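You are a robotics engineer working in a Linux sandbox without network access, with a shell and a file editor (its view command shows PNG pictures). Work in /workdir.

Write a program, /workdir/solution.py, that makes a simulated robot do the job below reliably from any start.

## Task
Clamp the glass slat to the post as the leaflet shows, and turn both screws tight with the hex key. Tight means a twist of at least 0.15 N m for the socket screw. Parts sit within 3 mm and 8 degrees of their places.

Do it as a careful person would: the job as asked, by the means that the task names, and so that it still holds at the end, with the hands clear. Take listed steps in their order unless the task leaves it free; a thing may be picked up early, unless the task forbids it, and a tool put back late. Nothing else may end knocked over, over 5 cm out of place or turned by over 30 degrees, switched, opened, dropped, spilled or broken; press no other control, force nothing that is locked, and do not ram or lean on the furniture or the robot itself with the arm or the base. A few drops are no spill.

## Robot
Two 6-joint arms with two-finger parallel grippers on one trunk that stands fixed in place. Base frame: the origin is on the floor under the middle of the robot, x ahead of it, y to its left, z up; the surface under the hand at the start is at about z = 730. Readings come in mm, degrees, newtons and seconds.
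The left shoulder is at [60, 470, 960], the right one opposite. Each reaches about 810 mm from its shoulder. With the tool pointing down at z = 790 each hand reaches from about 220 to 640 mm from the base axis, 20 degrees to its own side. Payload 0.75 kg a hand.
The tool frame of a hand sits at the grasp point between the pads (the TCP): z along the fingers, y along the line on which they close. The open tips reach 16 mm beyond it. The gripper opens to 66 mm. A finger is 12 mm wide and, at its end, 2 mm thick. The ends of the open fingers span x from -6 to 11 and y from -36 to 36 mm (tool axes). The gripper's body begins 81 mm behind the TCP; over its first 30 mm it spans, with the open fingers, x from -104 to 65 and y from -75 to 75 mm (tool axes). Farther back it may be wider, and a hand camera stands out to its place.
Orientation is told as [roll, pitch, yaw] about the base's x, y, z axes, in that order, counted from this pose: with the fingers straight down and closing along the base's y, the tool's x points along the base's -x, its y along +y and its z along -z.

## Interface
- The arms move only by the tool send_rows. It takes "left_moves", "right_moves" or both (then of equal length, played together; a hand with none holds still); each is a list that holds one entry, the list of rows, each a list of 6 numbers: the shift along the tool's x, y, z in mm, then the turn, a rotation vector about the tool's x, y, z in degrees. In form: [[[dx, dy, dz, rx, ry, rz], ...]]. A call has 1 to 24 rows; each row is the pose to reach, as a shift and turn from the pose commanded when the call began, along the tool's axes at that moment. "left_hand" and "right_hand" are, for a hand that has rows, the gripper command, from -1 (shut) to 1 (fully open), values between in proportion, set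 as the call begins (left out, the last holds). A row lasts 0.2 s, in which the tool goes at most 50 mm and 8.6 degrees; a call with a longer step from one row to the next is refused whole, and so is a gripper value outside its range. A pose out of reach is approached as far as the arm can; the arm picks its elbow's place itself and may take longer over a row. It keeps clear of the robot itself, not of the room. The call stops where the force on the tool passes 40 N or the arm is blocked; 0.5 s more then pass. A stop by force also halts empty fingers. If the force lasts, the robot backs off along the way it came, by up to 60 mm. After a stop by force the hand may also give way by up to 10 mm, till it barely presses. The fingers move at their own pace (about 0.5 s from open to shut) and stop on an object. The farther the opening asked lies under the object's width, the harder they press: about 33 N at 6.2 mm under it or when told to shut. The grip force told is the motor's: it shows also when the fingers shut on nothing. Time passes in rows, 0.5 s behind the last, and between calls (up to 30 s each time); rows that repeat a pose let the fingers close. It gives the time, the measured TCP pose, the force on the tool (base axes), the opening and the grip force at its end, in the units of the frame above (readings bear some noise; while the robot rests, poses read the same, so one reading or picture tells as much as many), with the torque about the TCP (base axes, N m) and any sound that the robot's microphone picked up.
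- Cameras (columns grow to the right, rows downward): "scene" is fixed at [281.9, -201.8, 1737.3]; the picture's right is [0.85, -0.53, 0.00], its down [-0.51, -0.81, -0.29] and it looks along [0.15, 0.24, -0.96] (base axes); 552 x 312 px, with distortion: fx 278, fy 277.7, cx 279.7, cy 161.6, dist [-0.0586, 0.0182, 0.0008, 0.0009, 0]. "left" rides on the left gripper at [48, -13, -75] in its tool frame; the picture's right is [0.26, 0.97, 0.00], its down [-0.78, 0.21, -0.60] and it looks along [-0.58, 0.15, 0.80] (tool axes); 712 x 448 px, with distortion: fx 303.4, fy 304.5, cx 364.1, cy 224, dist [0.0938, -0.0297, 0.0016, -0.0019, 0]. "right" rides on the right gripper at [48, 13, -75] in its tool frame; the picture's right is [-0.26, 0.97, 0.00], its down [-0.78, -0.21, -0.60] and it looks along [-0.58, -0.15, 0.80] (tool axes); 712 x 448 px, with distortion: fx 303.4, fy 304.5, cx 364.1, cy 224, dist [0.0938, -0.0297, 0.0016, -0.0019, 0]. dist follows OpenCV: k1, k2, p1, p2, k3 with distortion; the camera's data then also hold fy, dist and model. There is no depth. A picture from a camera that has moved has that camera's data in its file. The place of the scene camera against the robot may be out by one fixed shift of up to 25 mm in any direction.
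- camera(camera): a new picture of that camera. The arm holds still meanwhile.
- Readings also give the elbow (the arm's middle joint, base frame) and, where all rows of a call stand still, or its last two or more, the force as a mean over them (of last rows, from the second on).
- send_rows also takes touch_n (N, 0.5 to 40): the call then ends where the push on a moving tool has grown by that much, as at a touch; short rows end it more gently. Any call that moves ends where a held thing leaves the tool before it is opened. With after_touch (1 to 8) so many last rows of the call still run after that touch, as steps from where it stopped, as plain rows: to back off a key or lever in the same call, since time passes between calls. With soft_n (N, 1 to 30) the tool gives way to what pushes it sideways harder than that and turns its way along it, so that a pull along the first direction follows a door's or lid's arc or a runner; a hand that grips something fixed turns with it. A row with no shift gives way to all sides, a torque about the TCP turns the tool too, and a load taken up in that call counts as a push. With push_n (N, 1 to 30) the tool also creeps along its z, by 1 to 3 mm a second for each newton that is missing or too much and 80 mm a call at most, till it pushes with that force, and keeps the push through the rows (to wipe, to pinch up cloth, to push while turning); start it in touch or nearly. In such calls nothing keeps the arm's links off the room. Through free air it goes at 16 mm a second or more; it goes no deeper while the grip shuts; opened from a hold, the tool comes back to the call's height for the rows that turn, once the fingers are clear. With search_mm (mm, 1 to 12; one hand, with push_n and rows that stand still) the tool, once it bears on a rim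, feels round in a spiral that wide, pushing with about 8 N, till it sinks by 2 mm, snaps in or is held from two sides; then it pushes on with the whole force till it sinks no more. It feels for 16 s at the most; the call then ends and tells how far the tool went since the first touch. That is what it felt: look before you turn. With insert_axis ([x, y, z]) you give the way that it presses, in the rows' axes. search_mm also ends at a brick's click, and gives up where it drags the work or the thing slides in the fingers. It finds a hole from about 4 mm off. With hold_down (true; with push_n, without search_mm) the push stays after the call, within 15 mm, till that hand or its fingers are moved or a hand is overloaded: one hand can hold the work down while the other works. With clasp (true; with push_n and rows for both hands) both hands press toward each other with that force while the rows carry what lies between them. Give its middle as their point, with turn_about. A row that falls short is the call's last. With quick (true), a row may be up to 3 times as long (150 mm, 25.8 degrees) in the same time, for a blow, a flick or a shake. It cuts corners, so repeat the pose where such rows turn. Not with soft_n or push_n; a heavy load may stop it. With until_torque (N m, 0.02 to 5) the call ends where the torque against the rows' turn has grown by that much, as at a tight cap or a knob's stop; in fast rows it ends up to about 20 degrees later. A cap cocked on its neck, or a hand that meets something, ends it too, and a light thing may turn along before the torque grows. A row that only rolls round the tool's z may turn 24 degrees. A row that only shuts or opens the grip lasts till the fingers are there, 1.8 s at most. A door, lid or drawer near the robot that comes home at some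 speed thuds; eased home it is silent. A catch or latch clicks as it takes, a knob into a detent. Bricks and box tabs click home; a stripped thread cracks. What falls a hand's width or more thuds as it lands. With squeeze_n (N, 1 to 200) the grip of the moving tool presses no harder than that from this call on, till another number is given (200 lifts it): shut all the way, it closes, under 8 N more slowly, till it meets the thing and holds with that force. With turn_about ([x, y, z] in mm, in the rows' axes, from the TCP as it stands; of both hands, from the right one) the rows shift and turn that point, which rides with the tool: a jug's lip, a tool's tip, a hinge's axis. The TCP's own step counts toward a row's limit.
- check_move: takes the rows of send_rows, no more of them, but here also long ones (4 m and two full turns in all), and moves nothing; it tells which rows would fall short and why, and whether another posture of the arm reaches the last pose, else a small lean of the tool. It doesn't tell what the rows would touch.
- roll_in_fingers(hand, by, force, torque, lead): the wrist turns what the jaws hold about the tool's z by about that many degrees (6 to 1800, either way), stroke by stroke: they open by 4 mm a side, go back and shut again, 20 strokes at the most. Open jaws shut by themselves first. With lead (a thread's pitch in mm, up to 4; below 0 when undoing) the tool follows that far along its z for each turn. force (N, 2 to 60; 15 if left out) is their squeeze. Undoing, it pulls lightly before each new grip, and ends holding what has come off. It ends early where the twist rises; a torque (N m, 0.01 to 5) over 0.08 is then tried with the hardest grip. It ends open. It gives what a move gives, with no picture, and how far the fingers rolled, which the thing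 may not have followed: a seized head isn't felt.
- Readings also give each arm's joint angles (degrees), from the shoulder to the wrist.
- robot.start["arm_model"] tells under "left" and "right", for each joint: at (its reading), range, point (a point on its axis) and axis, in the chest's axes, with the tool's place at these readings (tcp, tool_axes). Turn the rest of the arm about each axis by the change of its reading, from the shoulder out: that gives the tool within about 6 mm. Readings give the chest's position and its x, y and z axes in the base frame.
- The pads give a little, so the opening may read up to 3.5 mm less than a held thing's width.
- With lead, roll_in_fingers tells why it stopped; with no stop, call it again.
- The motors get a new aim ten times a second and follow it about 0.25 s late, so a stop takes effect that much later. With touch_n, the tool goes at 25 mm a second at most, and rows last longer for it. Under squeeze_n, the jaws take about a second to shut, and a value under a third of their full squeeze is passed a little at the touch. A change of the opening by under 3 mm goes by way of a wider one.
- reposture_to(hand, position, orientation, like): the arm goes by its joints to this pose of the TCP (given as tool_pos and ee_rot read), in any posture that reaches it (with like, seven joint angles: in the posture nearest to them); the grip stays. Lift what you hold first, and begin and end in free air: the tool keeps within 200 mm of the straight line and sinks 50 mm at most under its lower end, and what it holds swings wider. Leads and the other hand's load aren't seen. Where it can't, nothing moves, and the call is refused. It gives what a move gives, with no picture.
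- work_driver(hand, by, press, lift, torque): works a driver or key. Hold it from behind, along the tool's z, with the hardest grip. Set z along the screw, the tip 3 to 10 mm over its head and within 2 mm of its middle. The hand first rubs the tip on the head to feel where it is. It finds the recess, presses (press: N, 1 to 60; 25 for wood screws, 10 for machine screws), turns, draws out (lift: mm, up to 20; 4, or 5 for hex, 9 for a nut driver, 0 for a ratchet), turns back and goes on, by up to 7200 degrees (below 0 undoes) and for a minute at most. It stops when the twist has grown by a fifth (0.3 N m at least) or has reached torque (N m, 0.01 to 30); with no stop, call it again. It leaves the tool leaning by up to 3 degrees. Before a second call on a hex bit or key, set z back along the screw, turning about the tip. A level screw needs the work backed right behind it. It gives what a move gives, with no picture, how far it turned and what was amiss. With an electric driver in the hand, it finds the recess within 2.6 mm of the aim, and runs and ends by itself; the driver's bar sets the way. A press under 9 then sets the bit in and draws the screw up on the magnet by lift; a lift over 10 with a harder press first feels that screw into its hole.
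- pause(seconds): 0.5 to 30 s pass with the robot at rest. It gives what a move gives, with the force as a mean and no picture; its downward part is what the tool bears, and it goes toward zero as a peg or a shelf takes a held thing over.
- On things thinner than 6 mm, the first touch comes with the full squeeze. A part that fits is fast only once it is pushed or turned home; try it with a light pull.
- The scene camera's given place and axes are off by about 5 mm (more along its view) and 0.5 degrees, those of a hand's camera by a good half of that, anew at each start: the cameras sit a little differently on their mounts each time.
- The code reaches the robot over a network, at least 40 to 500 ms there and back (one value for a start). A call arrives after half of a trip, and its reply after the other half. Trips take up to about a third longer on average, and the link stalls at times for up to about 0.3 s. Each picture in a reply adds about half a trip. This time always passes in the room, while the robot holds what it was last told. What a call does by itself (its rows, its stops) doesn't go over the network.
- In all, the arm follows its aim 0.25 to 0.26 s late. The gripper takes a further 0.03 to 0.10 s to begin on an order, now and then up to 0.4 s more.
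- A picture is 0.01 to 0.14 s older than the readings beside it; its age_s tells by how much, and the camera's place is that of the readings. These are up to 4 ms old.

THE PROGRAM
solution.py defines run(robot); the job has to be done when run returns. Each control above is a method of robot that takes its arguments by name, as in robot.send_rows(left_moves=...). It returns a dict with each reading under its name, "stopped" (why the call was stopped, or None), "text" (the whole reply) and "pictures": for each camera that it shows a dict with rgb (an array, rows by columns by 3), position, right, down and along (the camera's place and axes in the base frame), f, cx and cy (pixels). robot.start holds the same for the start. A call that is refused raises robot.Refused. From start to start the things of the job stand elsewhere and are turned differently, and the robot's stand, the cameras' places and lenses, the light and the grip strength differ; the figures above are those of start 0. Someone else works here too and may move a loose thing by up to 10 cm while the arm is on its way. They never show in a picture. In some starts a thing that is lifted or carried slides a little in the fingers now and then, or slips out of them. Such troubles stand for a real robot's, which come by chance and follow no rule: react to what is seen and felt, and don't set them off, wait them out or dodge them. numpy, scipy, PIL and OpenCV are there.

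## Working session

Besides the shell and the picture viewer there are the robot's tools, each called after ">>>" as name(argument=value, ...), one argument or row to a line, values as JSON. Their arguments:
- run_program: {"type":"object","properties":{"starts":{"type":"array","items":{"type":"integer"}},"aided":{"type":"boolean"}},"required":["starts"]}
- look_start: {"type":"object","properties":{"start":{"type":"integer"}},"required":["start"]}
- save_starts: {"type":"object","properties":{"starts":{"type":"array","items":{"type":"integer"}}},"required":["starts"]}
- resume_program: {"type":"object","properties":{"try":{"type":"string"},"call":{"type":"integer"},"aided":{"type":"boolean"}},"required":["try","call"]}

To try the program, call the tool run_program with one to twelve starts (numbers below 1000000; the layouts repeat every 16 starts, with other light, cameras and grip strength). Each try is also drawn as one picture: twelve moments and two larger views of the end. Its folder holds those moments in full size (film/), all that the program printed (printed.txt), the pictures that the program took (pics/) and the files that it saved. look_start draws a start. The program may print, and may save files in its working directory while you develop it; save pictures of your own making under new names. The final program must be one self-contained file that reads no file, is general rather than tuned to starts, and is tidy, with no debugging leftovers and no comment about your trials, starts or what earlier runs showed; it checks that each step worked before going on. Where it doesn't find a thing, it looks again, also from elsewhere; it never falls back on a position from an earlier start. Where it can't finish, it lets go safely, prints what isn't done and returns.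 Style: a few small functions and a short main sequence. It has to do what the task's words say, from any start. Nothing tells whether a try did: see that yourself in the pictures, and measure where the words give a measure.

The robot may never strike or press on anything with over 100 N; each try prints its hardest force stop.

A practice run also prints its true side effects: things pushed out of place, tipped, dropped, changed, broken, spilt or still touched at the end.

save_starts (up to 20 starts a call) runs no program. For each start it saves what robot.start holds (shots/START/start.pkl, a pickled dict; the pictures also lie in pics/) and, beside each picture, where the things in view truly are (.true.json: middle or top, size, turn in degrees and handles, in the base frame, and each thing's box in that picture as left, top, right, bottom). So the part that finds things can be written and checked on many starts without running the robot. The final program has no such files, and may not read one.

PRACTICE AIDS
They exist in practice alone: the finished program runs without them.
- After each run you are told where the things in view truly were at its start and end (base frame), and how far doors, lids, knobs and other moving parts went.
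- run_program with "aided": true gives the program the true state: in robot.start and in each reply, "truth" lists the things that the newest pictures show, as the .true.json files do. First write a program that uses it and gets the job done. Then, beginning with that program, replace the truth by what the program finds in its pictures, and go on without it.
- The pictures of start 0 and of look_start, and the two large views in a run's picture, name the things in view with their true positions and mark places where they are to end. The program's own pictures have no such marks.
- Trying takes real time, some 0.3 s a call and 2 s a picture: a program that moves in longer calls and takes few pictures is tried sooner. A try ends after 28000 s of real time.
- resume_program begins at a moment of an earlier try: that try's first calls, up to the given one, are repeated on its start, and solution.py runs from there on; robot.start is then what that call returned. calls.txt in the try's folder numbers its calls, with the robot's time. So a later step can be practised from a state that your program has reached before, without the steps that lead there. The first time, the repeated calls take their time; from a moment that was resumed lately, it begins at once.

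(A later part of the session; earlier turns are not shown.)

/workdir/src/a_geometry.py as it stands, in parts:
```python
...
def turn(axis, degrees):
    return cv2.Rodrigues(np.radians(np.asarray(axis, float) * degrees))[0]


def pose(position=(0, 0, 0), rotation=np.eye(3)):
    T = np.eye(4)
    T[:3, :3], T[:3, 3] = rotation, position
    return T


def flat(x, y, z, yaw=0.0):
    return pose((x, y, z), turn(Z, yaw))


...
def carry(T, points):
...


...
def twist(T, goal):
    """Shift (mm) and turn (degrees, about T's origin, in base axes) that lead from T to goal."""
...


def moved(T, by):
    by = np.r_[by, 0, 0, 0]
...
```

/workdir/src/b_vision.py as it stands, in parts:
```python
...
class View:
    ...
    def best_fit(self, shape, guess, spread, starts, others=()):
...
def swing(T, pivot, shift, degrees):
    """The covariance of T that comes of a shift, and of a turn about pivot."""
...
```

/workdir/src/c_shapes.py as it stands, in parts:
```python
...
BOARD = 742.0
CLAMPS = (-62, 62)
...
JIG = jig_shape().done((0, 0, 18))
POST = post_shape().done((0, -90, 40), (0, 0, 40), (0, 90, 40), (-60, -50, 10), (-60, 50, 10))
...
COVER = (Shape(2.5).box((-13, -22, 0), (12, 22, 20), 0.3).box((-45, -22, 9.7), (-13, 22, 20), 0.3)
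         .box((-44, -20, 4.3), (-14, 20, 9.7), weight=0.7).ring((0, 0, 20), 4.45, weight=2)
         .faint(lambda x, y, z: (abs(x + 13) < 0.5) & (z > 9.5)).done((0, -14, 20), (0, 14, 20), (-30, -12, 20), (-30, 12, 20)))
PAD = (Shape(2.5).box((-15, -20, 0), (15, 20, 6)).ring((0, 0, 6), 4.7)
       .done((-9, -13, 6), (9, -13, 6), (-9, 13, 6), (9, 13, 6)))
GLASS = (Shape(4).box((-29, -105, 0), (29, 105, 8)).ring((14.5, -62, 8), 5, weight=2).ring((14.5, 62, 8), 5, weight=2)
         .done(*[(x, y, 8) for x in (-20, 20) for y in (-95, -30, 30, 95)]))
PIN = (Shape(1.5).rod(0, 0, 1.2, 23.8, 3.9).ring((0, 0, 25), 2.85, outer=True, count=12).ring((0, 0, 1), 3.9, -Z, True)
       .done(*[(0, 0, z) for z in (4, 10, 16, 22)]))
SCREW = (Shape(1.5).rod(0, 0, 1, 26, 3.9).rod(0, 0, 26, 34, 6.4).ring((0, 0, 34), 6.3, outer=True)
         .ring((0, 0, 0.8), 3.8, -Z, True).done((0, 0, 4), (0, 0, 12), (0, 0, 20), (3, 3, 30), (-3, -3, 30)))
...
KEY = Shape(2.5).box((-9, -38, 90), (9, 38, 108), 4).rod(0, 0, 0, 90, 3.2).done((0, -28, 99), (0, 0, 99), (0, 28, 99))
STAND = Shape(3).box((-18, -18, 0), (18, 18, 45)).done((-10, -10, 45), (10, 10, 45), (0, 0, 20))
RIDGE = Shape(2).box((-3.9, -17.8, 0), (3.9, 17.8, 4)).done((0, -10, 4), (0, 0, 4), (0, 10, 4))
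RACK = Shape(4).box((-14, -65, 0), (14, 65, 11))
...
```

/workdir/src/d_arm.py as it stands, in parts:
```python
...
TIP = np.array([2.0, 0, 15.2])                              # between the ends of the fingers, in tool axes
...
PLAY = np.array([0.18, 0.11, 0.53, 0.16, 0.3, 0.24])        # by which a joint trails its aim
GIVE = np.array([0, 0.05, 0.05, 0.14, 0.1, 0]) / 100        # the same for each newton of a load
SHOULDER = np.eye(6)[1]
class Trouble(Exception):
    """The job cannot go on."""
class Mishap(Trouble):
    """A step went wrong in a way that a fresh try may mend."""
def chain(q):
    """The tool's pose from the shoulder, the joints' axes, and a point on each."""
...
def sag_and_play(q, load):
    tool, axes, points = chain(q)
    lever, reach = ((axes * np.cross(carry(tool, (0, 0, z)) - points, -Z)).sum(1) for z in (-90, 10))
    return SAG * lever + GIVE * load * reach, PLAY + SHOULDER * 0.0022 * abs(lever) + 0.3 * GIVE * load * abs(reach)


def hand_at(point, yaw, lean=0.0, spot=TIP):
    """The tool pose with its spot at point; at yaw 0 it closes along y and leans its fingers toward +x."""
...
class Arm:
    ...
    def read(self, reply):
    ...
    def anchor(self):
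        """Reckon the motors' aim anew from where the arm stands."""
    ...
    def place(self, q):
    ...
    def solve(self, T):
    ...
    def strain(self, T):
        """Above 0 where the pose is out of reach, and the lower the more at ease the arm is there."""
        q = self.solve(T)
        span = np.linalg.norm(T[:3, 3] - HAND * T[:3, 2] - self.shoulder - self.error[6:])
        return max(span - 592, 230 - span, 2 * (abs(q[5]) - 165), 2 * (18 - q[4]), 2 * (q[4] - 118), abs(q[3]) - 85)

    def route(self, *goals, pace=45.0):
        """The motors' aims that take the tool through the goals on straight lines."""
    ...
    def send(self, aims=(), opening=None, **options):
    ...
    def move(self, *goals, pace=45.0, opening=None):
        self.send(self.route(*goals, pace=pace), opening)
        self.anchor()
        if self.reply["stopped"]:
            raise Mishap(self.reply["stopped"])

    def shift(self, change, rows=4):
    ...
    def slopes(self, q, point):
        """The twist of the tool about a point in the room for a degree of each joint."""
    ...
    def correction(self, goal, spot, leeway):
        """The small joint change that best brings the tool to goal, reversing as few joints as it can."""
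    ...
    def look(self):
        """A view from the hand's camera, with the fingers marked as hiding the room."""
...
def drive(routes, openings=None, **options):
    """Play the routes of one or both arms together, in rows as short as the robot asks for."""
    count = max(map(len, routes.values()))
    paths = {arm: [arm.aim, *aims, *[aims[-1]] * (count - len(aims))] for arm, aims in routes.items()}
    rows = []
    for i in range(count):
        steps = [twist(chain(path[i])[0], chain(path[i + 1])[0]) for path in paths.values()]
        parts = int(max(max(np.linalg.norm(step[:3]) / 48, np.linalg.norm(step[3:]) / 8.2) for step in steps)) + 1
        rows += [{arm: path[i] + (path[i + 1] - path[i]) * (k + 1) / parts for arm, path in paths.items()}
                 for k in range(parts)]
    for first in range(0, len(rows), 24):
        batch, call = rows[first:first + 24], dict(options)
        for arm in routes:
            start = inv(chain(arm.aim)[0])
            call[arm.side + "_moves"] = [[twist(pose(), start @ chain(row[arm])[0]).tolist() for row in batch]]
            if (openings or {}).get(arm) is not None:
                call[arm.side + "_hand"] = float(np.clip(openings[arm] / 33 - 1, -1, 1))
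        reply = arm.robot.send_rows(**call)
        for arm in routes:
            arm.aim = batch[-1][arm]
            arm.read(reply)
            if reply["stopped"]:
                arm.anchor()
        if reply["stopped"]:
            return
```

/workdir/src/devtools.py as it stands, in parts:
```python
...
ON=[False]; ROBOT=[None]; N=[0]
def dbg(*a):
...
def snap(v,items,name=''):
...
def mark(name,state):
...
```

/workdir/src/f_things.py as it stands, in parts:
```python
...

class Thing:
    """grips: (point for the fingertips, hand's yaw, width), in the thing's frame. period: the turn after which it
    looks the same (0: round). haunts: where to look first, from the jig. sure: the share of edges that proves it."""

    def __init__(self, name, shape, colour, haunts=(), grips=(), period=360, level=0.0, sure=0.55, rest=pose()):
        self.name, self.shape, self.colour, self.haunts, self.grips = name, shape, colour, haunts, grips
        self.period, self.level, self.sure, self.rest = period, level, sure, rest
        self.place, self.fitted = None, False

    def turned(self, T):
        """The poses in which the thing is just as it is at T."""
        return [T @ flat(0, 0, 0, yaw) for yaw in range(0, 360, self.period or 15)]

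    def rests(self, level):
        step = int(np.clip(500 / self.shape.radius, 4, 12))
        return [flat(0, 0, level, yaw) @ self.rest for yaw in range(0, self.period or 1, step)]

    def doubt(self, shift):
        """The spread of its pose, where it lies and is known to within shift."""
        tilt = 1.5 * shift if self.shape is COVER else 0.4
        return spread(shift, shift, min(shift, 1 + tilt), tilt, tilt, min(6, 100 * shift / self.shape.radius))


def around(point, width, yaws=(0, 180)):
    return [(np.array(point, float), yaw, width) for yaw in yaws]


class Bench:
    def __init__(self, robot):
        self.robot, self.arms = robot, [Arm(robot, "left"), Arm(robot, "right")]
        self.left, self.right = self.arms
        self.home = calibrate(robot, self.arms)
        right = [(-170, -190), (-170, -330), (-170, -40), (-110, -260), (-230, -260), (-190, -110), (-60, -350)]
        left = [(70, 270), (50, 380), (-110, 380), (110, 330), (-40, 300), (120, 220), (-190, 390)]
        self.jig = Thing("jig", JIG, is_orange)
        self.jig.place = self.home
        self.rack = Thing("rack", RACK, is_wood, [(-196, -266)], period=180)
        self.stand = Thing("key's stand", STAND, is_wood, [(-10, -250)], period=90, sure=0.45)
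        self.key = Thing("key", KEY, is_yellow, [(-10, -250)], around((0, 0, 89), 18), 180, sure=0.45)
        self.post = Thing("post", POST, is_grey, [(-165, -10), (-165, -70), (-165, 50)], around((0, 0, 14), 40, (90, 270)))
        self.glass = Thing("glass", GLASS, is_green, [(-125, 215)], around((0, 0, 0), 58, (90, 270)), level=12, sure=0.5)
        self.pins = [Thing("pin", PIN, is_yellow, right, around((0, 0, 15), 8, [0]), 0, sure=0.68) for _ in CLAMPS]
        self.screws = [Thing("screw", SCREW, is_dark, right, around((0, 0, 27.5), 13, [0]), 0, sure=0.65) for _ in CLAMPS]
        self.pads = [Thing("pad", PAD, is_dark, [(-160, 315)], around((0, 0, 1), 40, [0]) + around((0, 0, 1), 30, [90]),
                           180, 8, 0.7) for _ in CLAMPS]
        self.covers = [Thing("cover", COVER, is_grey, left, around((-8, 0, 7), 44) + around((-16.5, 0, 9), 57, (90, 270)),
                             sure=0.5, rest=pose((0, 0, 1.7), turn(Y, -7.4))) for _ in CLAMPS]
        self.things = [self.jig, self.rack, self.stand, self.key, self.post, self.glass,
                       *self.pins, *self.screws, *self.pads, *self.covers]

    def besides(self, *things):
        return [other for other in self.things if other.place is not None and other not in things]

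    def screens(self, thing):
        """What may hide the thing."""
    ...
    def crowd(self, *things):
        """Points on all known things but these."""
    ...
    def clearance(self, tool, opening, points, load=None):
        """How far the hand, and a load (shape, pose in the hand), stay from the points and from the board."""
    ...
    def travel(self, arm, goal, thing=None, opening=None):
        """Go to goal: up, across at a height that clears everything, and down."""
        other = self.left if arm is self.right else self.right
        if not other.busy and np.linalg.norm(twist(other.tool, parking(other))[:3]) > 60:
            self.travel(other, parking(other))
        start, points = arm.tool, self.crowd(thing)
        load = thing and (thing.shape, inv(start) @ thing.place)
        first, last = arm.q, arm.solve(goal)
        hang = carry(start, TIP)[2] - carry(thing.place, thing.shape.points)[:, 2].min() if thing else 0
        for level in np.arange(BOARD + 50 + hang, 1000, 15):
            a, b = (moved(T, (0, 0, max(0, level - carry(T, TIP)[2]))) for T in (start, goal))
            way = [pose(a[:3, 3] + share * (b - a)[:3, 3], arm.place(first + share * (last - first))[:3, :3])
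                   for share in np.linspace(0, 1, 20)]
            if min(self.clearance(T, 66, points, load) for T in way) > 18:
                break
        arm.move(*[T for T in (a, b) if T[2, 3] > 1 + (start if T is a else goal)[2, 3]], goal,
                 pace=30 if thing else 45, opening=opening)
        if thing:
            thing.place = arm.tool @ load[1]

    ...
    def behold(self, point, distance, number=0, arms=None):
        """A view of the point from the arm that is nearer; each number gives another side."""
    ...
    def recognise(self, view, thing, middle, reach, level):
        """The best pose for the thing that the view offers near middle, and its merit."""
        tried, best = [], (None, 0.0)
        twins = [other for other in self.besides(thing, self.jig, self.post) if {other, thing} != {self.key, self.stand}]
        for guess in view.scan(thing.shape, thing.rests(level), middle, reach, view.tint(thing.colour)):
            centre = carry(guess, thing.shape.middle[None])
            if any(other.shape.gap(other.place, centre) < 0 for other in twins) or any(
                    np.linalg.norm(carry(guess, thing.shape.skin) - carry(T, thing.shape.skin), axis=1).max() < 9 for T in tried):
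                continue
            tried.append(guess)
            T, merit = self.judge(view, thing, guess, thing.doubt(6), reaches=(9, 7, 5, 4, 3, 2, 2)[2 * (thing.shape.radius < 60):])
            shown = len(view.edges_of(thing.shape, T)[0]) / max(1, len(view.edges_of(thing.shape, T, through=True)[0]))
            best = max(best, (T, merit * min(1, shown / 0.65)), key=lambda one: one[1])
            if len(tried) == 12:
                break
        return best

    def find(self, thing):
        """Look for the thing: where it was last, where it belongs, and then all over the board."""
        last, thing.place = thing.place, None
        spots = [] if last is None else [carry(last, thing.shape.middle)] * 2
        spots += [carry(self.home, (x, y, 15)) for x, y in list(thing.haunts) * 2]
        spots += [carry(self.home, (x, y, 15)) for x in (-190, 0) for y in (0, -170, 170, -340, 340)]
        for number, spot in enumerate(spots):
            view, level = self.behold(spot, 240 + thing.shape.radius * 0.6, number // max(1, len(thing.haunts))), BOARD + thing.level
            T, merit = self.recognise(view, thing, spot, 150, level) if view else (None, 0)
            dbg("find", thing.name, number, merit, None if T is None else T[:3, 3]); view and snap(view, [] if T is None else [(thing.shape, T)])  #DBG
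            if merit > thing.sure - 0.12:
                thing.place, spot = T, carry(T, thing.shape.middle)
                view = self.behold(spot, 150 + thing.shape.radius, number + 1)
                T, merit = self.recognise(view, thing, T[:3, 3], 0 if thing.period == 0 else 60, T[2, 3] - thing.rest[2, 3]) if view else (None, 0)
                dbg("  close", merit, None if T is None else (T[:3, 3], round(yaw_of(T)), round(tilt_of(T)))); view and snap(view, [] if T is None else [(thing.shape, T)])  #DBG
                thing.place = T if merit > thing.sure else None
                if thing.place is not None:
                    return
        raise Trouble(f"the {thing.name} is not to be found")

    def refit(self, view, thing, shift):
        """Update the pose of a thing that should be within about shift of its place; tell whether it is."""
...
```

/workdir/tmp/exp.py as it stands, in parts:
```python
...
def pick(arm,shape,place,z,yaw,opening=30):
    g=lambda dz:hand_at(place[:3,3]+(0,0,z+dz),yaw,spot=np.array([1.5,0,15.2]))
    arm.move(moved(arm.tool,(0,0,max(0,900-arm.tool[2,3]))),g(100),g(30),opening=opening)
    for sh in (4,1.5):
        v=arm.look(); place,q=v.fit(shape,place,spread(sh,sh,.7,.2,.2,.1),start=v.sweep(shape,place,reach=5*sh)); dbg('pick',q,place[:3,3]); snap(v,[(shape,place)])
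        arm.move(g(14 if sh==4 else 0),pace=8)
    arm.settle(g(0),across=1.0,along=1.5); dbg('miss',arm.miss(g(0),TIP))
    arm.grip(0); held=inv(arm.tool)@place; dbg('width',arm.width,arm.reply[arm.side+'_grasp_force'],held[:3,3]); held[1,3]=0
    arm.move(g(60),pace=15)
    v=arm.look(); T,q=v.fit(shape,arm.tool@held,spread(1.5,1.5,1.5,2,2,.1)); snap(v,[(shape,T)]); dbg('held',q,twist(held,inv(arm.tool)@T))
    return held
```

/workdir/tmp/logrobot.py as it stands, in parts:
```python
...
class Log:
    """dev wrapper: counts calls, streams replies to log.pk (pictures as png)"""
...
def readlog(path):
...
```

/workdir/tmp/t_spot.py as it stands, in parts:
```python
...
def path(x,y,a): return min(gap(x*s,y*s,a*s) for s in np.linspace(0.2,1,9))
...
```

```bash
cd /workdir; python - <<'E'
import sys; sys.path[:0]=['/workdir/tmp','/workdir/src']
from logrobot import readlog
for n,name,k,o in readlog('runs/019_start12/log.pk'):
    if n in (187,189,192): print(n,len(k['right_moves'][0]),o['time'],o['right_tool_pos'],o['left_tool_pos'],[l for l in o['text'].split('\n') if not l.startswith(('left_','right_','chest','time','truth'))])
E
ls runs/019_start12/film runs/019_start12/pics | head -40
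```

```text
187 18 374.9 [310.6, -139.1, 759.9] [434.5, 442.6, 758.8] ["left joints allow a turn about the tool's z of: [80.0, -260.0]", "right joints allow a turn about the tool's z of: [200.0, -140.0]"]
189 23 380.2 [261.3, -2.7, 760.5] [382.6, 574.6, 759.3] ["right hand out of reach, approached as far as the arm can: row 21 (row 21: the arm would meet the robot's body; short by 8.0 mm and 0.0 degrees)", "left joints allow a turn about the tool's z of: [60.0, -280.0]", "right joints allow a turn about the tool's z of: [150.0, 0.0]"]
192 23 386.0 [321.2, -172.7, 759.8] [448.6, 411.9, 759.0] ["left joints allow a turn about the tool's z of: [90.0, -250.0]", "right joints allow a turn about the tool's z of: [210.0, -130.0]"]
runs/019_start12/film:
00_344s.png
01_344s.png
02_364s.png
03_364s.png
04_364s.png
05_364s.png
06_386s.png
07_386s.png
08_386s.png
09_386s.png
10_393s.png
11_393s.png

runs/019_start12/pics:
204_left.json
204_left.png
206_left.json
206_left.png
208_left.json
208_left.png
214_right.json
214_right.png
216_right.json
216_right.png
222_left.json
222_left.png
224_left.json
224_left.png
226_left.json
226_left.png
228_left.json
228_left.png
229_right.json
229_right.png
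234_left.json
234_left.png
235_right.json
235_right.png
```

View /workdir/runs/019_start12/film.png

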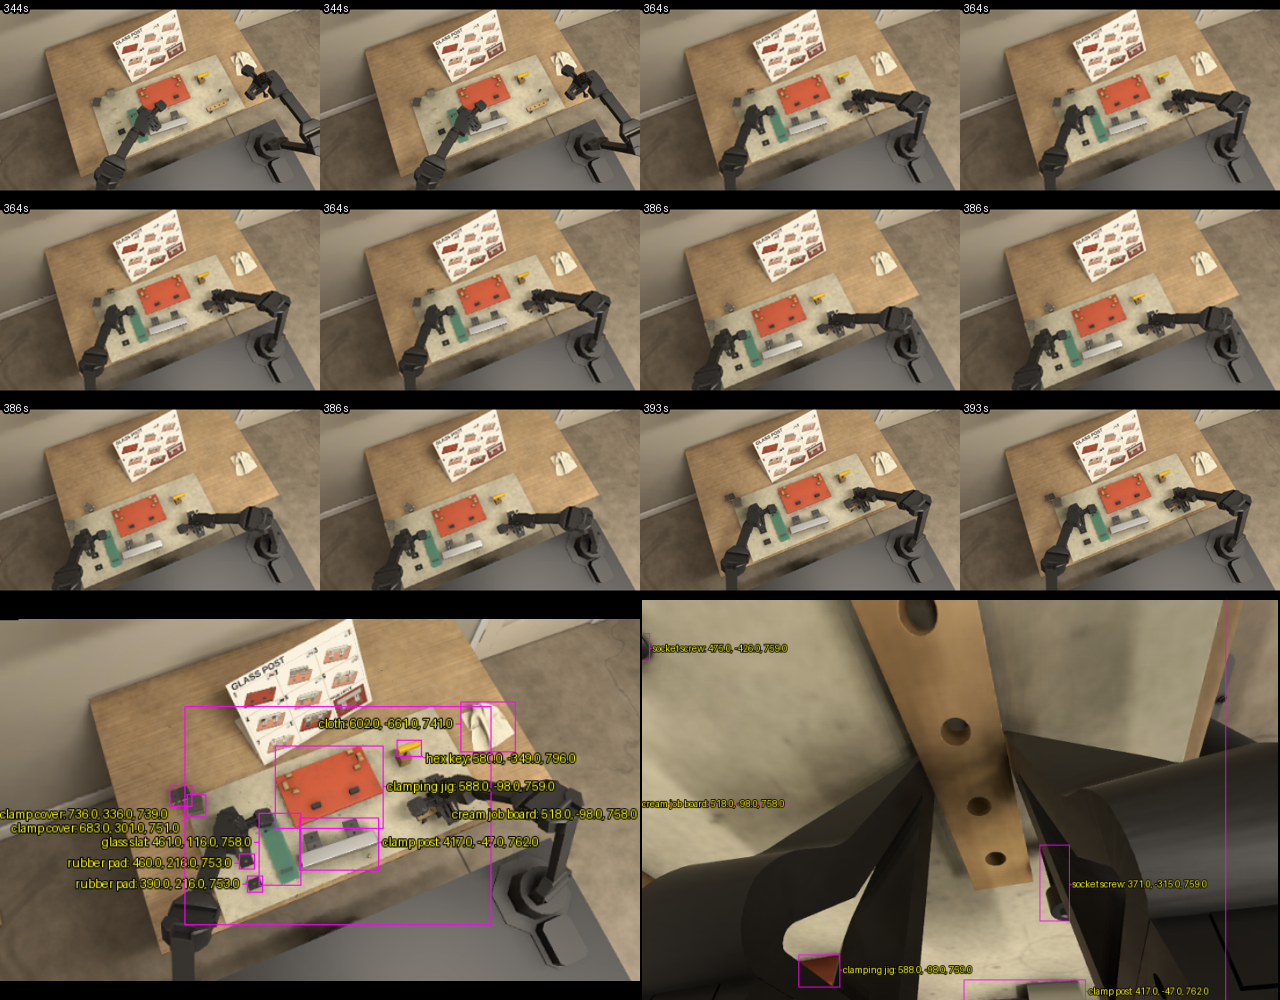

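```bash
cd /workdir; cp solution.py tmp/exp_slide.py; cat > solution.py <<'E'
import sys,time,re; sys.path[:0]=['/workdir/tmp','/workdir/src']
from h_job import *
import devtools
def run(robot):
    devtools.ON[0]=True
    arm=Arm(robot,'left'); S=inv(arm.tool)
    for y,z,lean in ((0,745,0),(150,745,0),(300,745,0),(700,745,0),(150,757,0),(150,770,0),(150,745,-12),(150,745,-25)):
        out=[]
        for yaw in (0,45,90,135,180,-135,-90,-45):
            xs=np.arange(320,130,-8)
            G=[hand_at((x,y,z),yaw) for x in xs]
            if lean: G=[pose((x,y,z),turn(Y,-lean))@pose((-x,-y,-z))@T for x,T in zip(xs,G)]
            t=robot.check_move(left_moves=[[twist(pose(),S@T).tolist() for T in G]])['text']
            m=re.findall(r"row (\d+): ([^;]*);",t)
            if y==0 and yaw==0: dbg(t[:900])
            out.append((yaw,int(xs[int(m[0][0])-1]),m[0][1][-12:]) if m else (yaw,None))
        dbg(y,z,lean,out)
E
```

```text
(no output)
```

>>> run_program(
  starts=[0],
  aided=true,
)

```text
start 0: the program ran to its end; ended at 7 s after 64 calls; force stops 0; side effects: none; picture: runs/020_start0/film.png
truly, at the start (base frame, mm): clamp post middle [352.0, 10.0, 762.0], turned -90.0 degrees; glass slat middle [408.0, 225.0, 758.0], turned 0.0 degrees; safety pin middle [373.0, -194.0, 754.0], turned 137.0 degrees; rubber pad middle [338.0, 325.0, 753.0], turned -90.0 degrees; clamp cover middle [495.0, 374.0, 751.0], turned 139.0 degrees; safety pin middle [298.0, -214.0, 754.0], turned 16.0 degrees; rubber pad middle [408.0, 325.0, 753.0], turned -90.0 degrees; clamp cover middle [405.0, 393.0, 751.0], turned -45.0 degrees; socket screw middle [412.0, -358.0, 759.0], turned 58.0 degrees; socket screw middle [420.0, -183.0, 759.0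], turned -8.0 degrees; hex key middle [523.0, -240.0, 796.0], turned -90.0 degrees; cream job board middle [463.0, 10.0, 758.0], turned -90.0 degrees; clamping jig middle [533.0, 10.0, 759.0], turned -90.0 degrees
truly, at the end (base frame, mm): clamp post middle [352.0, 10.0, 762.0], turned -90.0 degrees; glass slat middle [408.0, 225.0, 758.0], turned 0.0 degrees; safety pin middle [373.0, -194.0, 754.0], turned 137.0 degrees; rubber pad middle [338.0, 325.0, 753.0], turned -90.0 degrees; clamp cover middle [495.0, 374.0, 751.0], turned 139.0 degrees; safety pin middle [298.0, -214.0, 754.0], turned 16.0 degrees; rubber pad middle [408.0, 325.0, 753.0], turned -90.0 degrees; clamp cover middle [405.0, 393.0, 751.0], turned -45.0 degrees; socket screw middle [412.0, -358.0, 759.0], turned 58.0 degrees; socket screw middle [420.0, -183.0, 759.0], turned -8.0 degrees; hex key middle [523.0, -240.0, 796.0], turned -90.0 degrees; cream job board middle [463.0, 10.0, 758.0], turned -90.0 degrees; clamping jig middle [533.0, 10.0, 759.0], turned -90.0 degrees
```

```bash
cd /workdir; cat runs/020_start0/dbg.txt | cut -c1-420
```

```text
 left hand would fall short: row 17, 18, 19, 20, 21, 22, 23, 24 (row 17: the arm would meet the robot's body; short by 9.0 mm and 0.0 degrees; no clear posture reaches the last pose from here)
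 0 745 0 [(0, 192, "robot's body"), (45, 224, "robot's body"), (90, 224, "robot's body"), (135, 320, 'he shoulder)'), (180, 192, "robot's body"), (-135, 232, "robot's body"), (-90, 232, "robot's body"), (-45, 232, "robot's body")]
 150 745 0 [(0, 216, "robot's body"), (45, 232, "robot's body"), (90, 224, "robot's body"), (135, 320, 'he shoulder)'), (180, 192, "robot's body"), (-135, 232, "robot's body"), (-90, 232, "robot's body"), (-45, 232, "robot's body")]
 300 745 0 [(0, 224, "robot's body"), (45, 232, "robot's body"), (90, 224, "robot's body"), (135, 232, "robot's body"), (180, 192, "robot's body"), (-135, 232, "robot's body"), (-90, 232, "robot's body"), (-45, 232, "robot's body")]
 700 745 0 [(0, None), (45, None), (90, None), (135, None), (180, 320, 'he shoulder)'), (-135, 312, 'he shoulder)'), (-90, None), (-45, None)]
 150 757 0 [(0, 192, "robot's body"), (45, 232, "robot's body"), (90, 224, "robot's body"), (135, 320, 'he shoulder)'), (180, 192, "robot's body"), (-135, 232, "robot's body"), (-90, 224, "robot's body"), (-45, 232, "robot's body")]
 150 770 0 [(0, 192, "robot's body"), (45, 224, "robot's body"), (90, 224, "robot's body"), (135, 320, 'he shoulder)'), (180, 192, "robot's body"), (-135, 224, "robot's body"), (-90, 224, "robot's body"), (-45, 224, "robot's body")]
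 150 745 -12 [(0, 184, "robot's body"), (45, 216, "robot's body"), (90, 216, "robot's body"), (135, 272, 'he shoulder)'), (180, 184, "robot's body"), (-135, 216, "robot's body"), (-90, 216, "robot's body"), (-45, 216, "robot's body")]
 150 745 -25 [(0, 168, "robot's body"), (45, 192, "robot's body"), (90, 200, "robot's body"), (135, 200, "robot's body"), (180, 320, 'he shoulder)'), (-135, 200, "robot's body"), (-90, 200, "robot's body"), (-45, 192, "robot's body")]
```

```bash
cd /workdir
mkdir -p tmp/old; cp src/*.py tmp/old/
python - <<'E'
p='/workdir/src/d_arm.py'; s=open(p).read()
s=s.replace("GIVE = np.array([0, 0.05, 0.05, 0.14, 0.1, 0]) / 100 ","GIVE = np.array([0, 0.057, 0.05, 0.1, 0.1, 0]) / 100 ").replace("0.3 * GIVE * load","0.13 * GIVE * load")
s=s.replace('''        return max(span - 592, 230 - span, 2 * (abs(q[5]) - 165), 2 * (18 - q[4]), 2 * (q[4] - 118), abs(q[3]) - 85)
''','''        palm = carry(chain(q)[0], (0, 0, -90)) + self.shoulder
        trunk = min(222 + 28 * min(1, 1.5 * abs(T[0, 1])) - palm[0], 680 - abs(palm[1]))
        return max(span - 592, 230 - span, trunk, 2 * (abs(q[5]) - 163), 2 * (18 - q[4]), 2 * (q[4] - 118), abs(q[3]) - 85)
''')
s=s.replace('''        self.send(self.route(*goals, pace=pace), opening)
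        self.anchor()
        if self.reply["stopped"]:
            raise Mishap(self.reply["stopped"])
''','''        self.send(self.route(*goals, pace=pace), opening)
        self.anchor()
''')
s=s.replace('''        reply = arm.robot.send_rows(**call)
        for arm in routes:
            arm.aim = batch[-1][arm]
            arm.read(reply)
            if reply["stopped"]:
                arm.anchor()
        if reply["stopped"]:
            return
''','''        reply = arm.robot.send_rows(**call)
        stop = reply["stopped"] or ("out of reach" in reply["text"] and "a pose was out of reach")
        for arm in routes:
            arm.aim = batch[-1][arm]
            arm.read(reply)
            if stop:
                arm.anchor()
        if stop:
            raise Mishap(stop)
''')
open(p,'w').write(s)

p='/workdir/src/f_things.py'; s=open(p).read()
a=s.index('class Thing:'); b=s.index('    def turned(self, T):')
s=s[:a]+'''class Thing:
    """haunts: where to look first, from the jig. grips: (point for the fingertips, hand's yaw, width), in the thing's
    frame. period: the turn after which it looks the same (0: round). level: its height over the board as laid out.
    sure: the share of its edges that proves it. weight: in N."""

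    def __init__(self, name, shape, colour, haunts=(), grips=(), period=360, level=0.0, sure=0.55, weight=0.0, rest=pose()):
        self.name, self.shape, self.colour, self.haunts, self.grips = name, shape, colour, haunts, grips
        self.period, self.level, self.sure, self.weight, self.rest = period, level, sure, weight, rest
        self.place = None

'''+s[b:]
a=s.index('        self.jig = Thing('); b=s.index('    def besides(')
s=s[:a]+'''        self.jig = Thing("jig", JIG, is_orange, [(0, 0)], sure=0.5)
        self.jig.place = self.board = self.home
        self.rack = Thing("rack", RACK, is_wood, [(-196, -266)],
                          [grip for y in range(-50, 51, 25) for grip in around((0, y, 1), 28, ACROSS)], 180)
        self.ridges = [Thing("ridge", RIDGE, is_wood, [(x, 315)], around((0, 0, 0), 8, ACROSS), 180) for x in (-67, 21)]
        for ridge in self.ridges:
            ridge.place = self.home @ flat(*ridge.haunts[0], 0)
        self.stand = Thing("key's stand", STAND, is_wood, [(-10, -250)], period=90, sure=0.45)
        self.key = Thing("key", KEY, is_yellow, [(-10, -250)], around((0, 0, 89), 18, ACROSS), 180, sure=0.45, weight=0.5)
        self.post = Thing("post", POST, is_grey, [(-165, -10), (-165, -70), (-165, 50)], around((0, 0, 14), 40, ACROSS), weight=7)
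        self.glass = Thing("glass", GLASS, is_green, [(-125, 215)], around((0, 0, -1), 58, ACROSS), 360, 12, 0.5, 2.4)
        self.pins = [Thing("pin", PIN, is_yellow, right, around((0, 0, 15), 8, [0]), 0, sure=0.68) for _ in CLAMPS]
        self.screws = [Thing("screw", SCREW, is_dark, right, around((0, 0, 27.5), 13, [0]), 0, sure=0.65) for _ in CLAMPS]
        self.pads = [Thing("pad", PAD, is_dark, [(-160, 315)], around((0, 0, 1), 40, [0]), 180, 8, 0.7) for _ in CLAMPS]
        self.covers = [Thing("cover", COVER, is_grey, left, around((-8, 0, 7), 44), sure=0.5, weight=1,
                             rest=pose((0, 0, 1.7), turn(Y, -7.4))) for _ in CLAMPS]
        self.things = [self.jig, self.rack, *self.ridges, self.stand, self.key, self.post, self.glass,
                       *self.pins, *self.screws, *self.pads, *self.covers]

'''+s[b:]
s=s.replace('''def around(point, width, yaws=(0, 180)):''','''ACROSS = (90, 270)


def around(point, width, yaws=(0, 180)):''')
s=s.replace("spots += [carry(self.home, (x, y, 15))","spots += [carry(self.board, (x, y, 15))")
s=s.replace("pace=30 if thing else 45, opening=opening)","pace=28 - 2 * arm.load if thing else 45, opening=opening)")
s=s.replace("self.besides(thing, self.jig, self.post) if","self.besides(thing, self.jig, self.post, *self.ridges) if")
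open(p,'w').write(s)
E
cat > src/g_handle.py <<'E'
from f_things import *

# ---------------------------------------------------------------- picking up and putting down


def raised(T, height):
    return moved(T, (0, 0, height))


def ease(bench, arm, tool, opening, points):
    """A cost for this pose of the hand: infinite where it is out of reach or runs into something."""
    strain = arm.strain(tool)
    room = bench.clearance(tool, opening, points) if strain < 0 else 0
    return np.inf if room < 1.5 else 0.5 * max(0, strain + 25) + 3 * max(0, 10 - room) + 0.03 * abs(arm.solve(tool)[5])


def plan(bench, arm, thing, goals, grips=None, leans=(0, 8, -8, 16, -16)):
    """The best (tool pose that takes the thing, the one of the goals to set it at, width of the grip), or None."""
    points, options = bench.crowd(thing), []
    for point, yaw, width in grips or thing.grips:
        for lean in leans:
            grip = hand_at(point + (0, 0, 4 * abs(np.sin(np.radians(lean)))), yaw, lean)
            first, last = (min(((ease(bench, arm, T @ grip, min(66, opening), points), T) for T in places), key=lambda one: one[0])
                           for places, opening in ((thing.turned(thing.place), width + 18), (goals, width + 6)))
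            options.append((first[0] + last[0] + abs(lean), first[1], grip, last[1], width))
    best = min(options, key=lambda one: one[0])
    return best[1:] if best[0] < np.inf else None


def home_in(arm, goal, across=1.2, along=1.5, spot=TIP, tries=5, degrees=1.5):
    """Correct until the tool's spot is that near its goal."""
    for _ in range(tries):
        miss = arm.miss(goal, spot)
        if np.hypot(*miss[:2]) < across and abs(miss[2]) < along and np.linalg.norm(miss[3:]) < degrees:
            return True
        arm.shift(0.85 * arm.correction(goal, spot, np.array([across, across, along, *[degrees] * 3]) / 3), 3)
    return False


def reach_for(bench, arm, thing, grip, width):
    """Bring the open fingers down around the thing, following it by sight."""
    opening = min(66, width + 18)
    tall = carry(thing.place, thing.shape.points)[:, 2].max() - carry(thing.place @ grip, TIP)[2]
    bench.travel(arm, raised(thing.place @ grip, tall + 40), opening=opening)
    for shift, height in ((3, tall + 8), (1.2, 1)):
        if not bench.refit(arm.look(), thing, shift):
            raise Mishap(f"the {thing.name} is not where it was")
        if height == 1:
            home_in(arm, raised(thing.place @ grip, tall + 5), min(2.5, (opening - width) / 6), 3)
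        arm.move(raised(thing.place @ grip, height), pace=8 if height > 1 else 4)
    home_in(arm, thing.place @ grip, 1.5, 1.3)
    dbg("reach", thing.name, arm.miss(thing.place @ grip))  #DBG


def close_on(arm, thing, width):
    arm.grip(0, squeeze_n=200)
    dbg("  width", arm.width, width)  #DBG
    if not width - 4.5 < arm.width < width + 2.5:
        raise Mishap(f"the {thing.name} is not in the hand")


def take(bench, arm, thing, grip, width, rise=25):
    """Pick the thing up; give its pose in the hand."""
    reach_for(bench, arm, thing, grip, width)
    close_on(arm, thing, width)
    held, start, arm.load = inv(arm.tool) @ thing.place, arm.tool, thing.weight
    held[1, 3] = inv(grip)[1, 3]
    for _ in range(3):
        arm.move(raised(start, rise), pace=6)
        thing.place = arm.tool @ held
        dbg("  lift", arm.miss(raised(start, rise)))  #DBG
        if arm.miss(raised(start, rise))[2] < 10:
            return held
    raise Mishap(f"the {thing.name} does not come up")


def check_hold(bench, arm, thing, held, width, view, shift=1.5):
    """See how the thing sits in the hand now."""
    thing.place = arm.tool @ held
    doubt = swing(thing.place, carry(arm.tool, TIP), shift, 1.5 * shift)
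    starts = (thing.place, view.sweep(thing.shape, thing.place, reach=20))
    T, merit = view.best_fit(thing.shape, thing.place, doubt, starts)
    dbg("hold", thing.name, merit, arm.width, twist(held, inv(arm.tool) @ T)); snap(view, [(thing.shape, T), (POST, bench.post.place, bench.screens(bench.post))])  #DBG
    if arm.width < width - 4.5:
        raise Mishap(f"the {thing.name} has left the hand")
    if merit > 0.4:
        thing.place = T
    return inv(arm.tool) @ thing.place


def let_go(arm, rise=35, more=8):
    """Take the strain off the arm, open the fingers and draw them off upward."""
    arm.load = 0.0
    arm.heading[1] = 1
    arm.send(arm.route(arm.tool) * 2)
    arm.grip(min(66, arm.width + more))
    arm.move(raised(arm.tool, rise), pace=6)


def bear_down(arm, degrees):
    """Lower the hand by the shoulder alone, which presses without sliding."""
    arm.shift(degrees * SHOULDER, 4)


def wiggle(arm, spot, radius):
    """Sweep the held spot once round a small circle with the wrist, rocking it a little about the vertical."""
    steer = np.linalg.pinv(arm.slopes(arm.q, carry(arm.tool, spot))[[0, 1, 5], 3:])
    angles = np.arange(1, 11) * np.pi / 4
    sweep = np.c_[np.cos(angles), np.sin(angles), 0.3 * np.sin(1.6 * angles)] * radius
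    arm.send([arm.aim + np.r_[0, 0, 0, steer @ one] for one in (*sweep, 0 * Z, 0 * Z)])


def feel_in(arm, tool, spot, mouth):
    """From just over a mouth that high above the tool's goal, press and wiggle; tell whether the thing went in."""
    hover = raised(tool, mouth + 2)
    drift = arm.slopes(arm.q, carry(tool, spot))[:3, 1]
    hover = moved(hover, drift * (1, 1, 0) * 2 / drift[2])
    arm.move(hover, pace=3)
    home_in(arm, hover, 0.6, 1.2, spot, 6, 0.8)
    dbg("  hover", arm.miss(hover, spot))  #DBG
    bear_down(arm, 0.9 + 0.2 * arm.load + 0.12 * -arm.miss(hover, spot)[2])
    for radius in (2.5, 3.5, 4.5, 5.5, 0):
        dbg("  feel", radius, arm.miss(raised(tool, mouth), spot), arm.reply[arm.side + "_force"])  #DBG
        if arm.miss(raised(tool, mouth), spot)[2] > 2.5:
            return True
        if radius:
            wiggle(arm, spot, radius)
    return False


def push_home(arm, tool, spot):
    """Follow the thing straight down to its seat; give the height that is left."""
    for _ in range(4):
        left = -arm.miss(tool, spot)[2]
        arm.send(arm.route(pose(carry(arm.tool, spot) - (0, 0, min(left, 8)), tool[:3, :3]) @ pose(-spot), pace=2))
        bear_down(arm, 0.6)
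        dbg("  home", arm.miss(tool, spot), arm.reply[arm.side + "_force"])  #DBG
        if -arm.miss(tool, spot)[2] < 0.8 or left + arm.miss(tool, spot)[2] < 0.5:
            break
    return -arm.miss(tool, spot)[2]


def seat(bench, arm, thing, held, width, base, where, mouth):
    """Bring the held thing to its place on the base (where, in the base's frame), in through a mouth that high."""
    bench.travel(arm, raised(base.place @ where @ inv(held), mouth + 14), thing)
    for attempt in range(5):
        view = arm.look()
        held = check_hold(bench, arm, thing, held, width, view)
        if not bench.refit(view, base, 1.5) and attempt:
            raise Mishap(f"the {base.name} is not where it was")
        tool, spot = base.place @ where @ inv(held), held[:3, 3]
        if feel_in(arm, tool, spot, mouth) and push_home(arm, tool, spot) < 2.5:
            thing.place = arm.tool @ held
            return held
        arm.anchor()
        arm.move(raised(arm.tool, mouth + 10 + arm.miss(tool)[2]), pace=4)
    raise Mishap(f"the {thing.name} does not go in")


def set_down(bench, arm, thing, held, width, goal, base=None):
    """Stand the held thing at goal, on something flat; with a base, goal is in its frame."""
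    bench.travel(arm, raised((base.place @ goal if base else goal) @ inv(held), 16), thing)
    view = arm.look()
    held = check_hold(bench, arm, thing, held, width, view)
    if base and bench.refit(view, base, 1.5):
        pass
    tool, spot = (base.place @ goal if base else goal) @ inv(held), held[:3, 3]
    arm.move(raised(tool, 2), pace=3)
    home_in(arm, raised(tool, 2), 0.6 if base else 2.5, 1.5, spot, 6)
    dbg("  hover", arm.miss(raised(tool, 2), spot))  #DBG
    push_home(arm, tool, spot)
    thing.place = arm.tool @ held


def persist(bench, thing, step, *args, tries=4):
    """Do a step with a thing; after a mishap, let go, find the thing again and start over."""
    for attempt in range(tries):
        try:
            if thing.place is None or attempt:
                bench.find(thing)
            return step(bench, thing, *args)
        except Mishap as mishap:
            dbg("MISHAP", mishap)  #DBG
            reason = mishap
            for arm in bench.arms:
                if arm.reply[arm.side + "_grasp_force"] > 3:
                    raise Trouble("dev: holding")
    raise Trouble(str(reason))
E
cat > src/h_job.py <<'E'
from g_handle import *

# ---------------------------------------------------------------- sliding the board


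def station(bench):
    """The jig's pose, with the least slide of the board, at which the left hand reaches all from straight above."""
    for y in range(250, 420, 5):
        goal = flat(502, y, BOARD)
        if bench.left.strain(hand_at(carry(goal @ inv(bench.board), bench.stand.place[:3, 3]) + (0, 0, 138), 0)) < -2:
            return goal
    raise Trouble("there is no place for the board within reach")


def hold_board(bench, arm, holds, motion):
    """Close the hand on the handiest of these fixed parts of the board."""
    options = [(np.inf,)]
    for hold in holds:
        points = bench.crowd(hold)
        for point, yaw, width in hold.grips:
            for lean in (0, 10, 20):
                grip = hand_at(point, yaw, lean)
                if arm.strain(motion @ hold.place @ grip) < -5:
                    options.append((ease(bench, arm, hold.place @ grip, width + 18, points) + lean, hold, grip, width))
    cost, *best = min(options, key=lambda one: one[0])
    if cost == np.inf:
        raise Trouble(f"the {arm.side} hand finds no hold on the board")
    hold, grip, width = best
    reach_for(bench, arm, hold, grip, width)
    bear_down(arm, 1.0)
    close_on(arm, hold, width)
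    arm.busy = True


def slide_board(bench, goal):
    """Slide the board, with all that is on it, with both hands until the jig is at goal."""
    motion = goal @ inv(bench.jig.place)
    hold_board(bench, bench.left, bench.ridges, motion)
    hold_board(bench, bench.right, [bench.rack], motion)
    starts, lead = {arm: arm.tool for arm in bench.arms}, {arm: np.zeros(3) for arm in bench.arms}
    for _ in range(6):
        drive({arm: [aim + SHOULDER for aim in arm.route(moved(motion @ starts[arm], lead[arm]), pace=8)] for arm in bench.arms})
        misses = {arm: arm.miss(motion @ starts[arm])[:3] * (1, 1, 0) for arm in bench.arms}
        dbg("slide", *misses.values(), [arm.width for arm in bench.arms])  #DBG
        if max(map(np.linalg.norm, misses.values())) < 2:
            break
        lead = {arm: lead[arm] + 0.8 * misses[arm] for arm in bench.arms}
    for arm in bench.arms:
        let_go(arm, 70, 14)
        arm.busy = False
    bench.board = motion @ bench.board
    for thing in bench.besides():
        thing.place = motion @ thing.place
    for number in (0, 1):
        bench.refit(bench.behold(bench.jig.place[:3, 3], 280, number, [bench.left]), bench.jig, 3)


# ---------------------------------------------------------------- the steps of the leaflet

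def fit_part(bench, thing, base, where, mouth):
    """Take the thing and seat it on the base."""
    arm = bench.left
    way = plan(bench, arm, thing, thing.turned(base.place @ where))
    if way is None:
        raise Trouble(f"no grip serves to fit the {thing.name}")
    thing.place, grip, goal, width = way
    where = inv(base.place) @ goal
    held = take(bench, arm, thing, grip, width)
    if mouth:
        seat(bench, arm, thing, held, width, base, where, mouth)
    else:
        set_down(bench, arm, thing, held, width, where, base)
    let_go(arm)
    view = arm.look()
    if not (bench.refit(view, thing, 1.5) and bench.refit(view, base, 1.5)):
        dbg("NOT SEEN")
    dbg("fitted", thing.name, twist(base.place @ where, thing.place))  #DBG
E
cat > solution.py <<'E'
import sys,time; sys.path[:0]=['/workdir/tmp','/workdir/src']
from h_job import *
from logrobot import Log
def run(robot):
    robot=Log(robot); b=Bench(robot); mark('cal',b)
    for t in (b.stand,b.key,b.rack,b.post,*b.pins,*b.screws,b.glass,*b.pads,*b.covers): b.find(t)
    mark('found',b)
    goal=station(b); dbg('station',goal[:3,3]); slide_board(b,goal); mark('slid',b)
    persist(b,b.post,fit_part,b.jig,flat(45,0,18),11); mark('post',b)
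    for pin,y in zip(b.pins,CLAMPS): persist(b,pin,fit_part,b.post,flat(-62,y,0),10)
    mark('pins',b)
    for t,y in zip(b.pads,CLAMPS): persist(b,t,fit_part,b.post,flat(-62,y,10),15)
    mark('pads',b)
    persist(b,b.glass,fit_part,b.post,flat(-76.5,0,16),9); mark('glass',b)
    for t,y in zip(b.covers,CLAMPS): persist(b,t,fit_part,b.post,flat(-33,y,20),0)
    mark('covers',b)
    for t,y in zip(b.screws,CLAMPS): persist(b,t,fit_part,b.post,flat(-33,y,20),20)
    mark('screws',b); dbg('cpu',time.process_time())
E
python -c "
import sys; sys.path[:0]=['tmp','src']
import h_job"
```

```text
(no output)
```

>>> run_program(
  starts=[0,2],
  aided=true,
)

```text
start 0: the program crashed; ended at 198 s after 111 calls; force stops 1, the hardest at 40 N; side effects: glass board is still touched; picture: runs/021_start0/film.png
truly, at the start (base frame, mm): clamp post middle [352.0, 10.0, 762.0], turned -90.0 degrees; glass slat middle [408.0, 225.0, 758.0], turned 0.0 degrees; safety pin middle [373.0, -194.0, 754.0], turned 137.0 degrees; rubber pad middle [338.0, 325.0, 753.0], turned -90.0 degrees; clamp cover middle [495.0, 374.0, 751.0], turned 139.0 degrees; safety pin middle [298.0, -214.0, 754.0], turned 16.0 degrees; rubber pad middle [408.0, 325.0, 753.0], turned -90.0 degrees; clamp cover middle [405.0, 393.0, 751.0], turned -45.0 degrees; socket screw middle [412.0, -358.0, 759.0], turned 58.0 degrees; socket screw middle [420.0, -183.0, 759.0], turned -8.0 degrees; hex key middle [523.0, -240.0, 796.0], turned -90.0 degrees; cream job board middle [463.0, 10.0, 758.0], turned -90.0 degrees; clamping jig middle [533.0, 10.0, 759.0], turned -90.0 degrees
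truly, at the end (base frame, mm): clamp post middle [352.0, 10.0, 762.0], turned -90.0 degrees; glass slat middle [408.0, 225.0, 758.0], turned 0.0 degrees; safety pin middle [373.0, -194.0, 754.0], turned 137.0 degrees; rubber pad middle [338.0, 325.0, 753.0], turned -90.0 degrees; clamp cover middle [496.0, 373.0, 751.0], turned 139.0 degrees; rubber pad middle [408.0, 325.0, 753.0], turned -90.0 degrees; clamp cover middle [406.0, 393.0, 751.0], turned -45.0 degrees; hex key middle [522.0, -238.0, 796.0], turned -92.0 degrees; clamping jig middle [533.0, 10.0, 759.0], turned -90.0 degrees; cream job board middle [463.0, 10.0, 758.0], turned -90.0 degrees; cloth middle [552.0, -561.0, 741.0]; leaflet middle [799.0, -53.0, 863.0], turned -84.0 degrees
Traceback (most recent call last):
  File "solution.py", line 8, in run
    goal=station(b); dbg('station',goal[:3,3]); slide_board(b,goal); mark('slid',b)
                                                ~~~~~~~~~~~^^^^^^^^
  File "/workdir/src/h_job.py", line 39, in slide_board
    hold_board(bench, bench.right, [bench.rack], motion)
    ~~~~~~~~~~^^^^^^^^^^^^^^^^^^^^^^^^^^^^^^^^^^^^^^^^^^
  File "/workdir/src/h_job.py", line 31, in hold_board
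    close_on(arm, hold, width)
    ~~~~~~~~^^^^^^^^^^^^^^^^^^
  File "/workdir/src/g_handle.py", line 56, in close_on
    arm.grip(0, squeeze_n=200)
    ~~~~~~~~^^^^^^^^^^^^^^^^^^
  File "/workdir/src/d_arm.py", line 147, in grip
    self.send([self.aim] * 3, opening, **options)
    ~~~~~~~~~^^^^^^^^^^^^^^^^^^^^^^^^^^^^^^^^^^^^
  File "/workdir/src/d_arm.py", line 116, in send
    drive({self: list(aims) or [self.aim]}, {self: opening}, **options)
    ~~~~~^^^^^^^^^^^^^^^^^^^^^^^^^^^^^^^^^^^^^^^^^^^^^^^^^^^^^^^^^^^^^^
  File "/workdir/src/d_arm.py", line 188, in drive
    raise Mishap(stop)
d_arm.Mishap: stopped in row 1 (right hand): the force on the tool passed its limit at 40 N (the readings are from after the stop); the commanded pose is now the measured one

start 2: the program crashed; ended at 171 s after 89 calls; force stops 0; side effects: none; picture: runs/021_start2/film.png
truly, at the start (base frame, mm): clamp post middle [335.0, -53.0, 762.0], turned 103.0 degrees; glass slat middle [408.0, 175.0, 758.0], turned 0.0 degrees; safety pin middle [422.0, -233.0, 754.0], turned -80.0 degrees; rubber pad middle [338.0, 275.0, 753.0], turned -90.0 degrees; clamp cover middle [506.0, 292.0, 751.0], turned -131.0 degrees; safety pin middle [368.0, -375.0, 754.0], turned -53.0 degrees; rubber pad middle [408.0, 275.0, 753.0], turned -90.0 degrees; clamp cover middle [625.0, 215.0, 751.0], turned 171.0 degrees; socket screw middle [465.0, -270.0, 759.0], turned 153.0 degrees; socket screw middle [293.0, -419.0, 759.0], turned 77.0 degrees; cream job board middle [463.0, -40.0, 758.0], turned -90.0 degrees; hex key middle [523.0, -290.0, 796.0], turned -90.0 degrees; clamping jig middle [533.0, -40.0, 759.0], turned -90.0 degrees
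truly, at the end (base frame, mm): clamp post middle [335.0, -53.0, 762.0], turned 103.0 degrees; glass slat middle [408.0, 175.0, 758.0], turned 0.0 degrees; rubber pad middle [338.0, 275.0, 753.0], turned -90.0 degrees; clamp cover middle [506.0, 292.0, 751.0], turned -131.0 degrees; safety pin middle [368.0, -375.0, 754.0], turned -53.0 degrees; rubber pad middle [408.0, 275.0, 753.0], turned -90.0 degrees; clamp cover middle [625.0, 215.0, 751.0], turned 171.0 degrees; socket screw middle [293.0, -419.0, 759.0], turned 77.0 degrees; hex key middle [522.0, -291.0, 796.0], turned -90.0 degrees; clamping jig middle [533.0, -40.0, 759.0], turned -90.0 degrees; cream job board middle [463.0, -40.0, 758.0], turned -90.0 degrees; cloth middle [552.0, -611.0, 741.0]; leaflet middle [781.0, 14.0, 863.0], turned -89.0 degrees
Traceback (most recent call last):
  File "solution.py", line 8, in run
    goal=station(b); dbg('station',goal[:3,3]); slide_board(b,goal); mark('slid',b)
                                                ~~~~~~~~~~~^^^^^^^^
  File "/workdir/src/h_job.py", line 38, in slide_board
    hold_board(bench, bench.left, bench.ridges, motion)
    ~~~~~~~~~~^^^^^^^^^^^^^^^^^^^^^^^^^^^^^^^^^^^^^^^^^
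  File "/workdir/src/h_job.py", line 27, in hold_board
    raise Trouble(f"the {arm.side} hand finds no hold on the board")
d_arm.Trouble: the left hand finds no hold on the board
```

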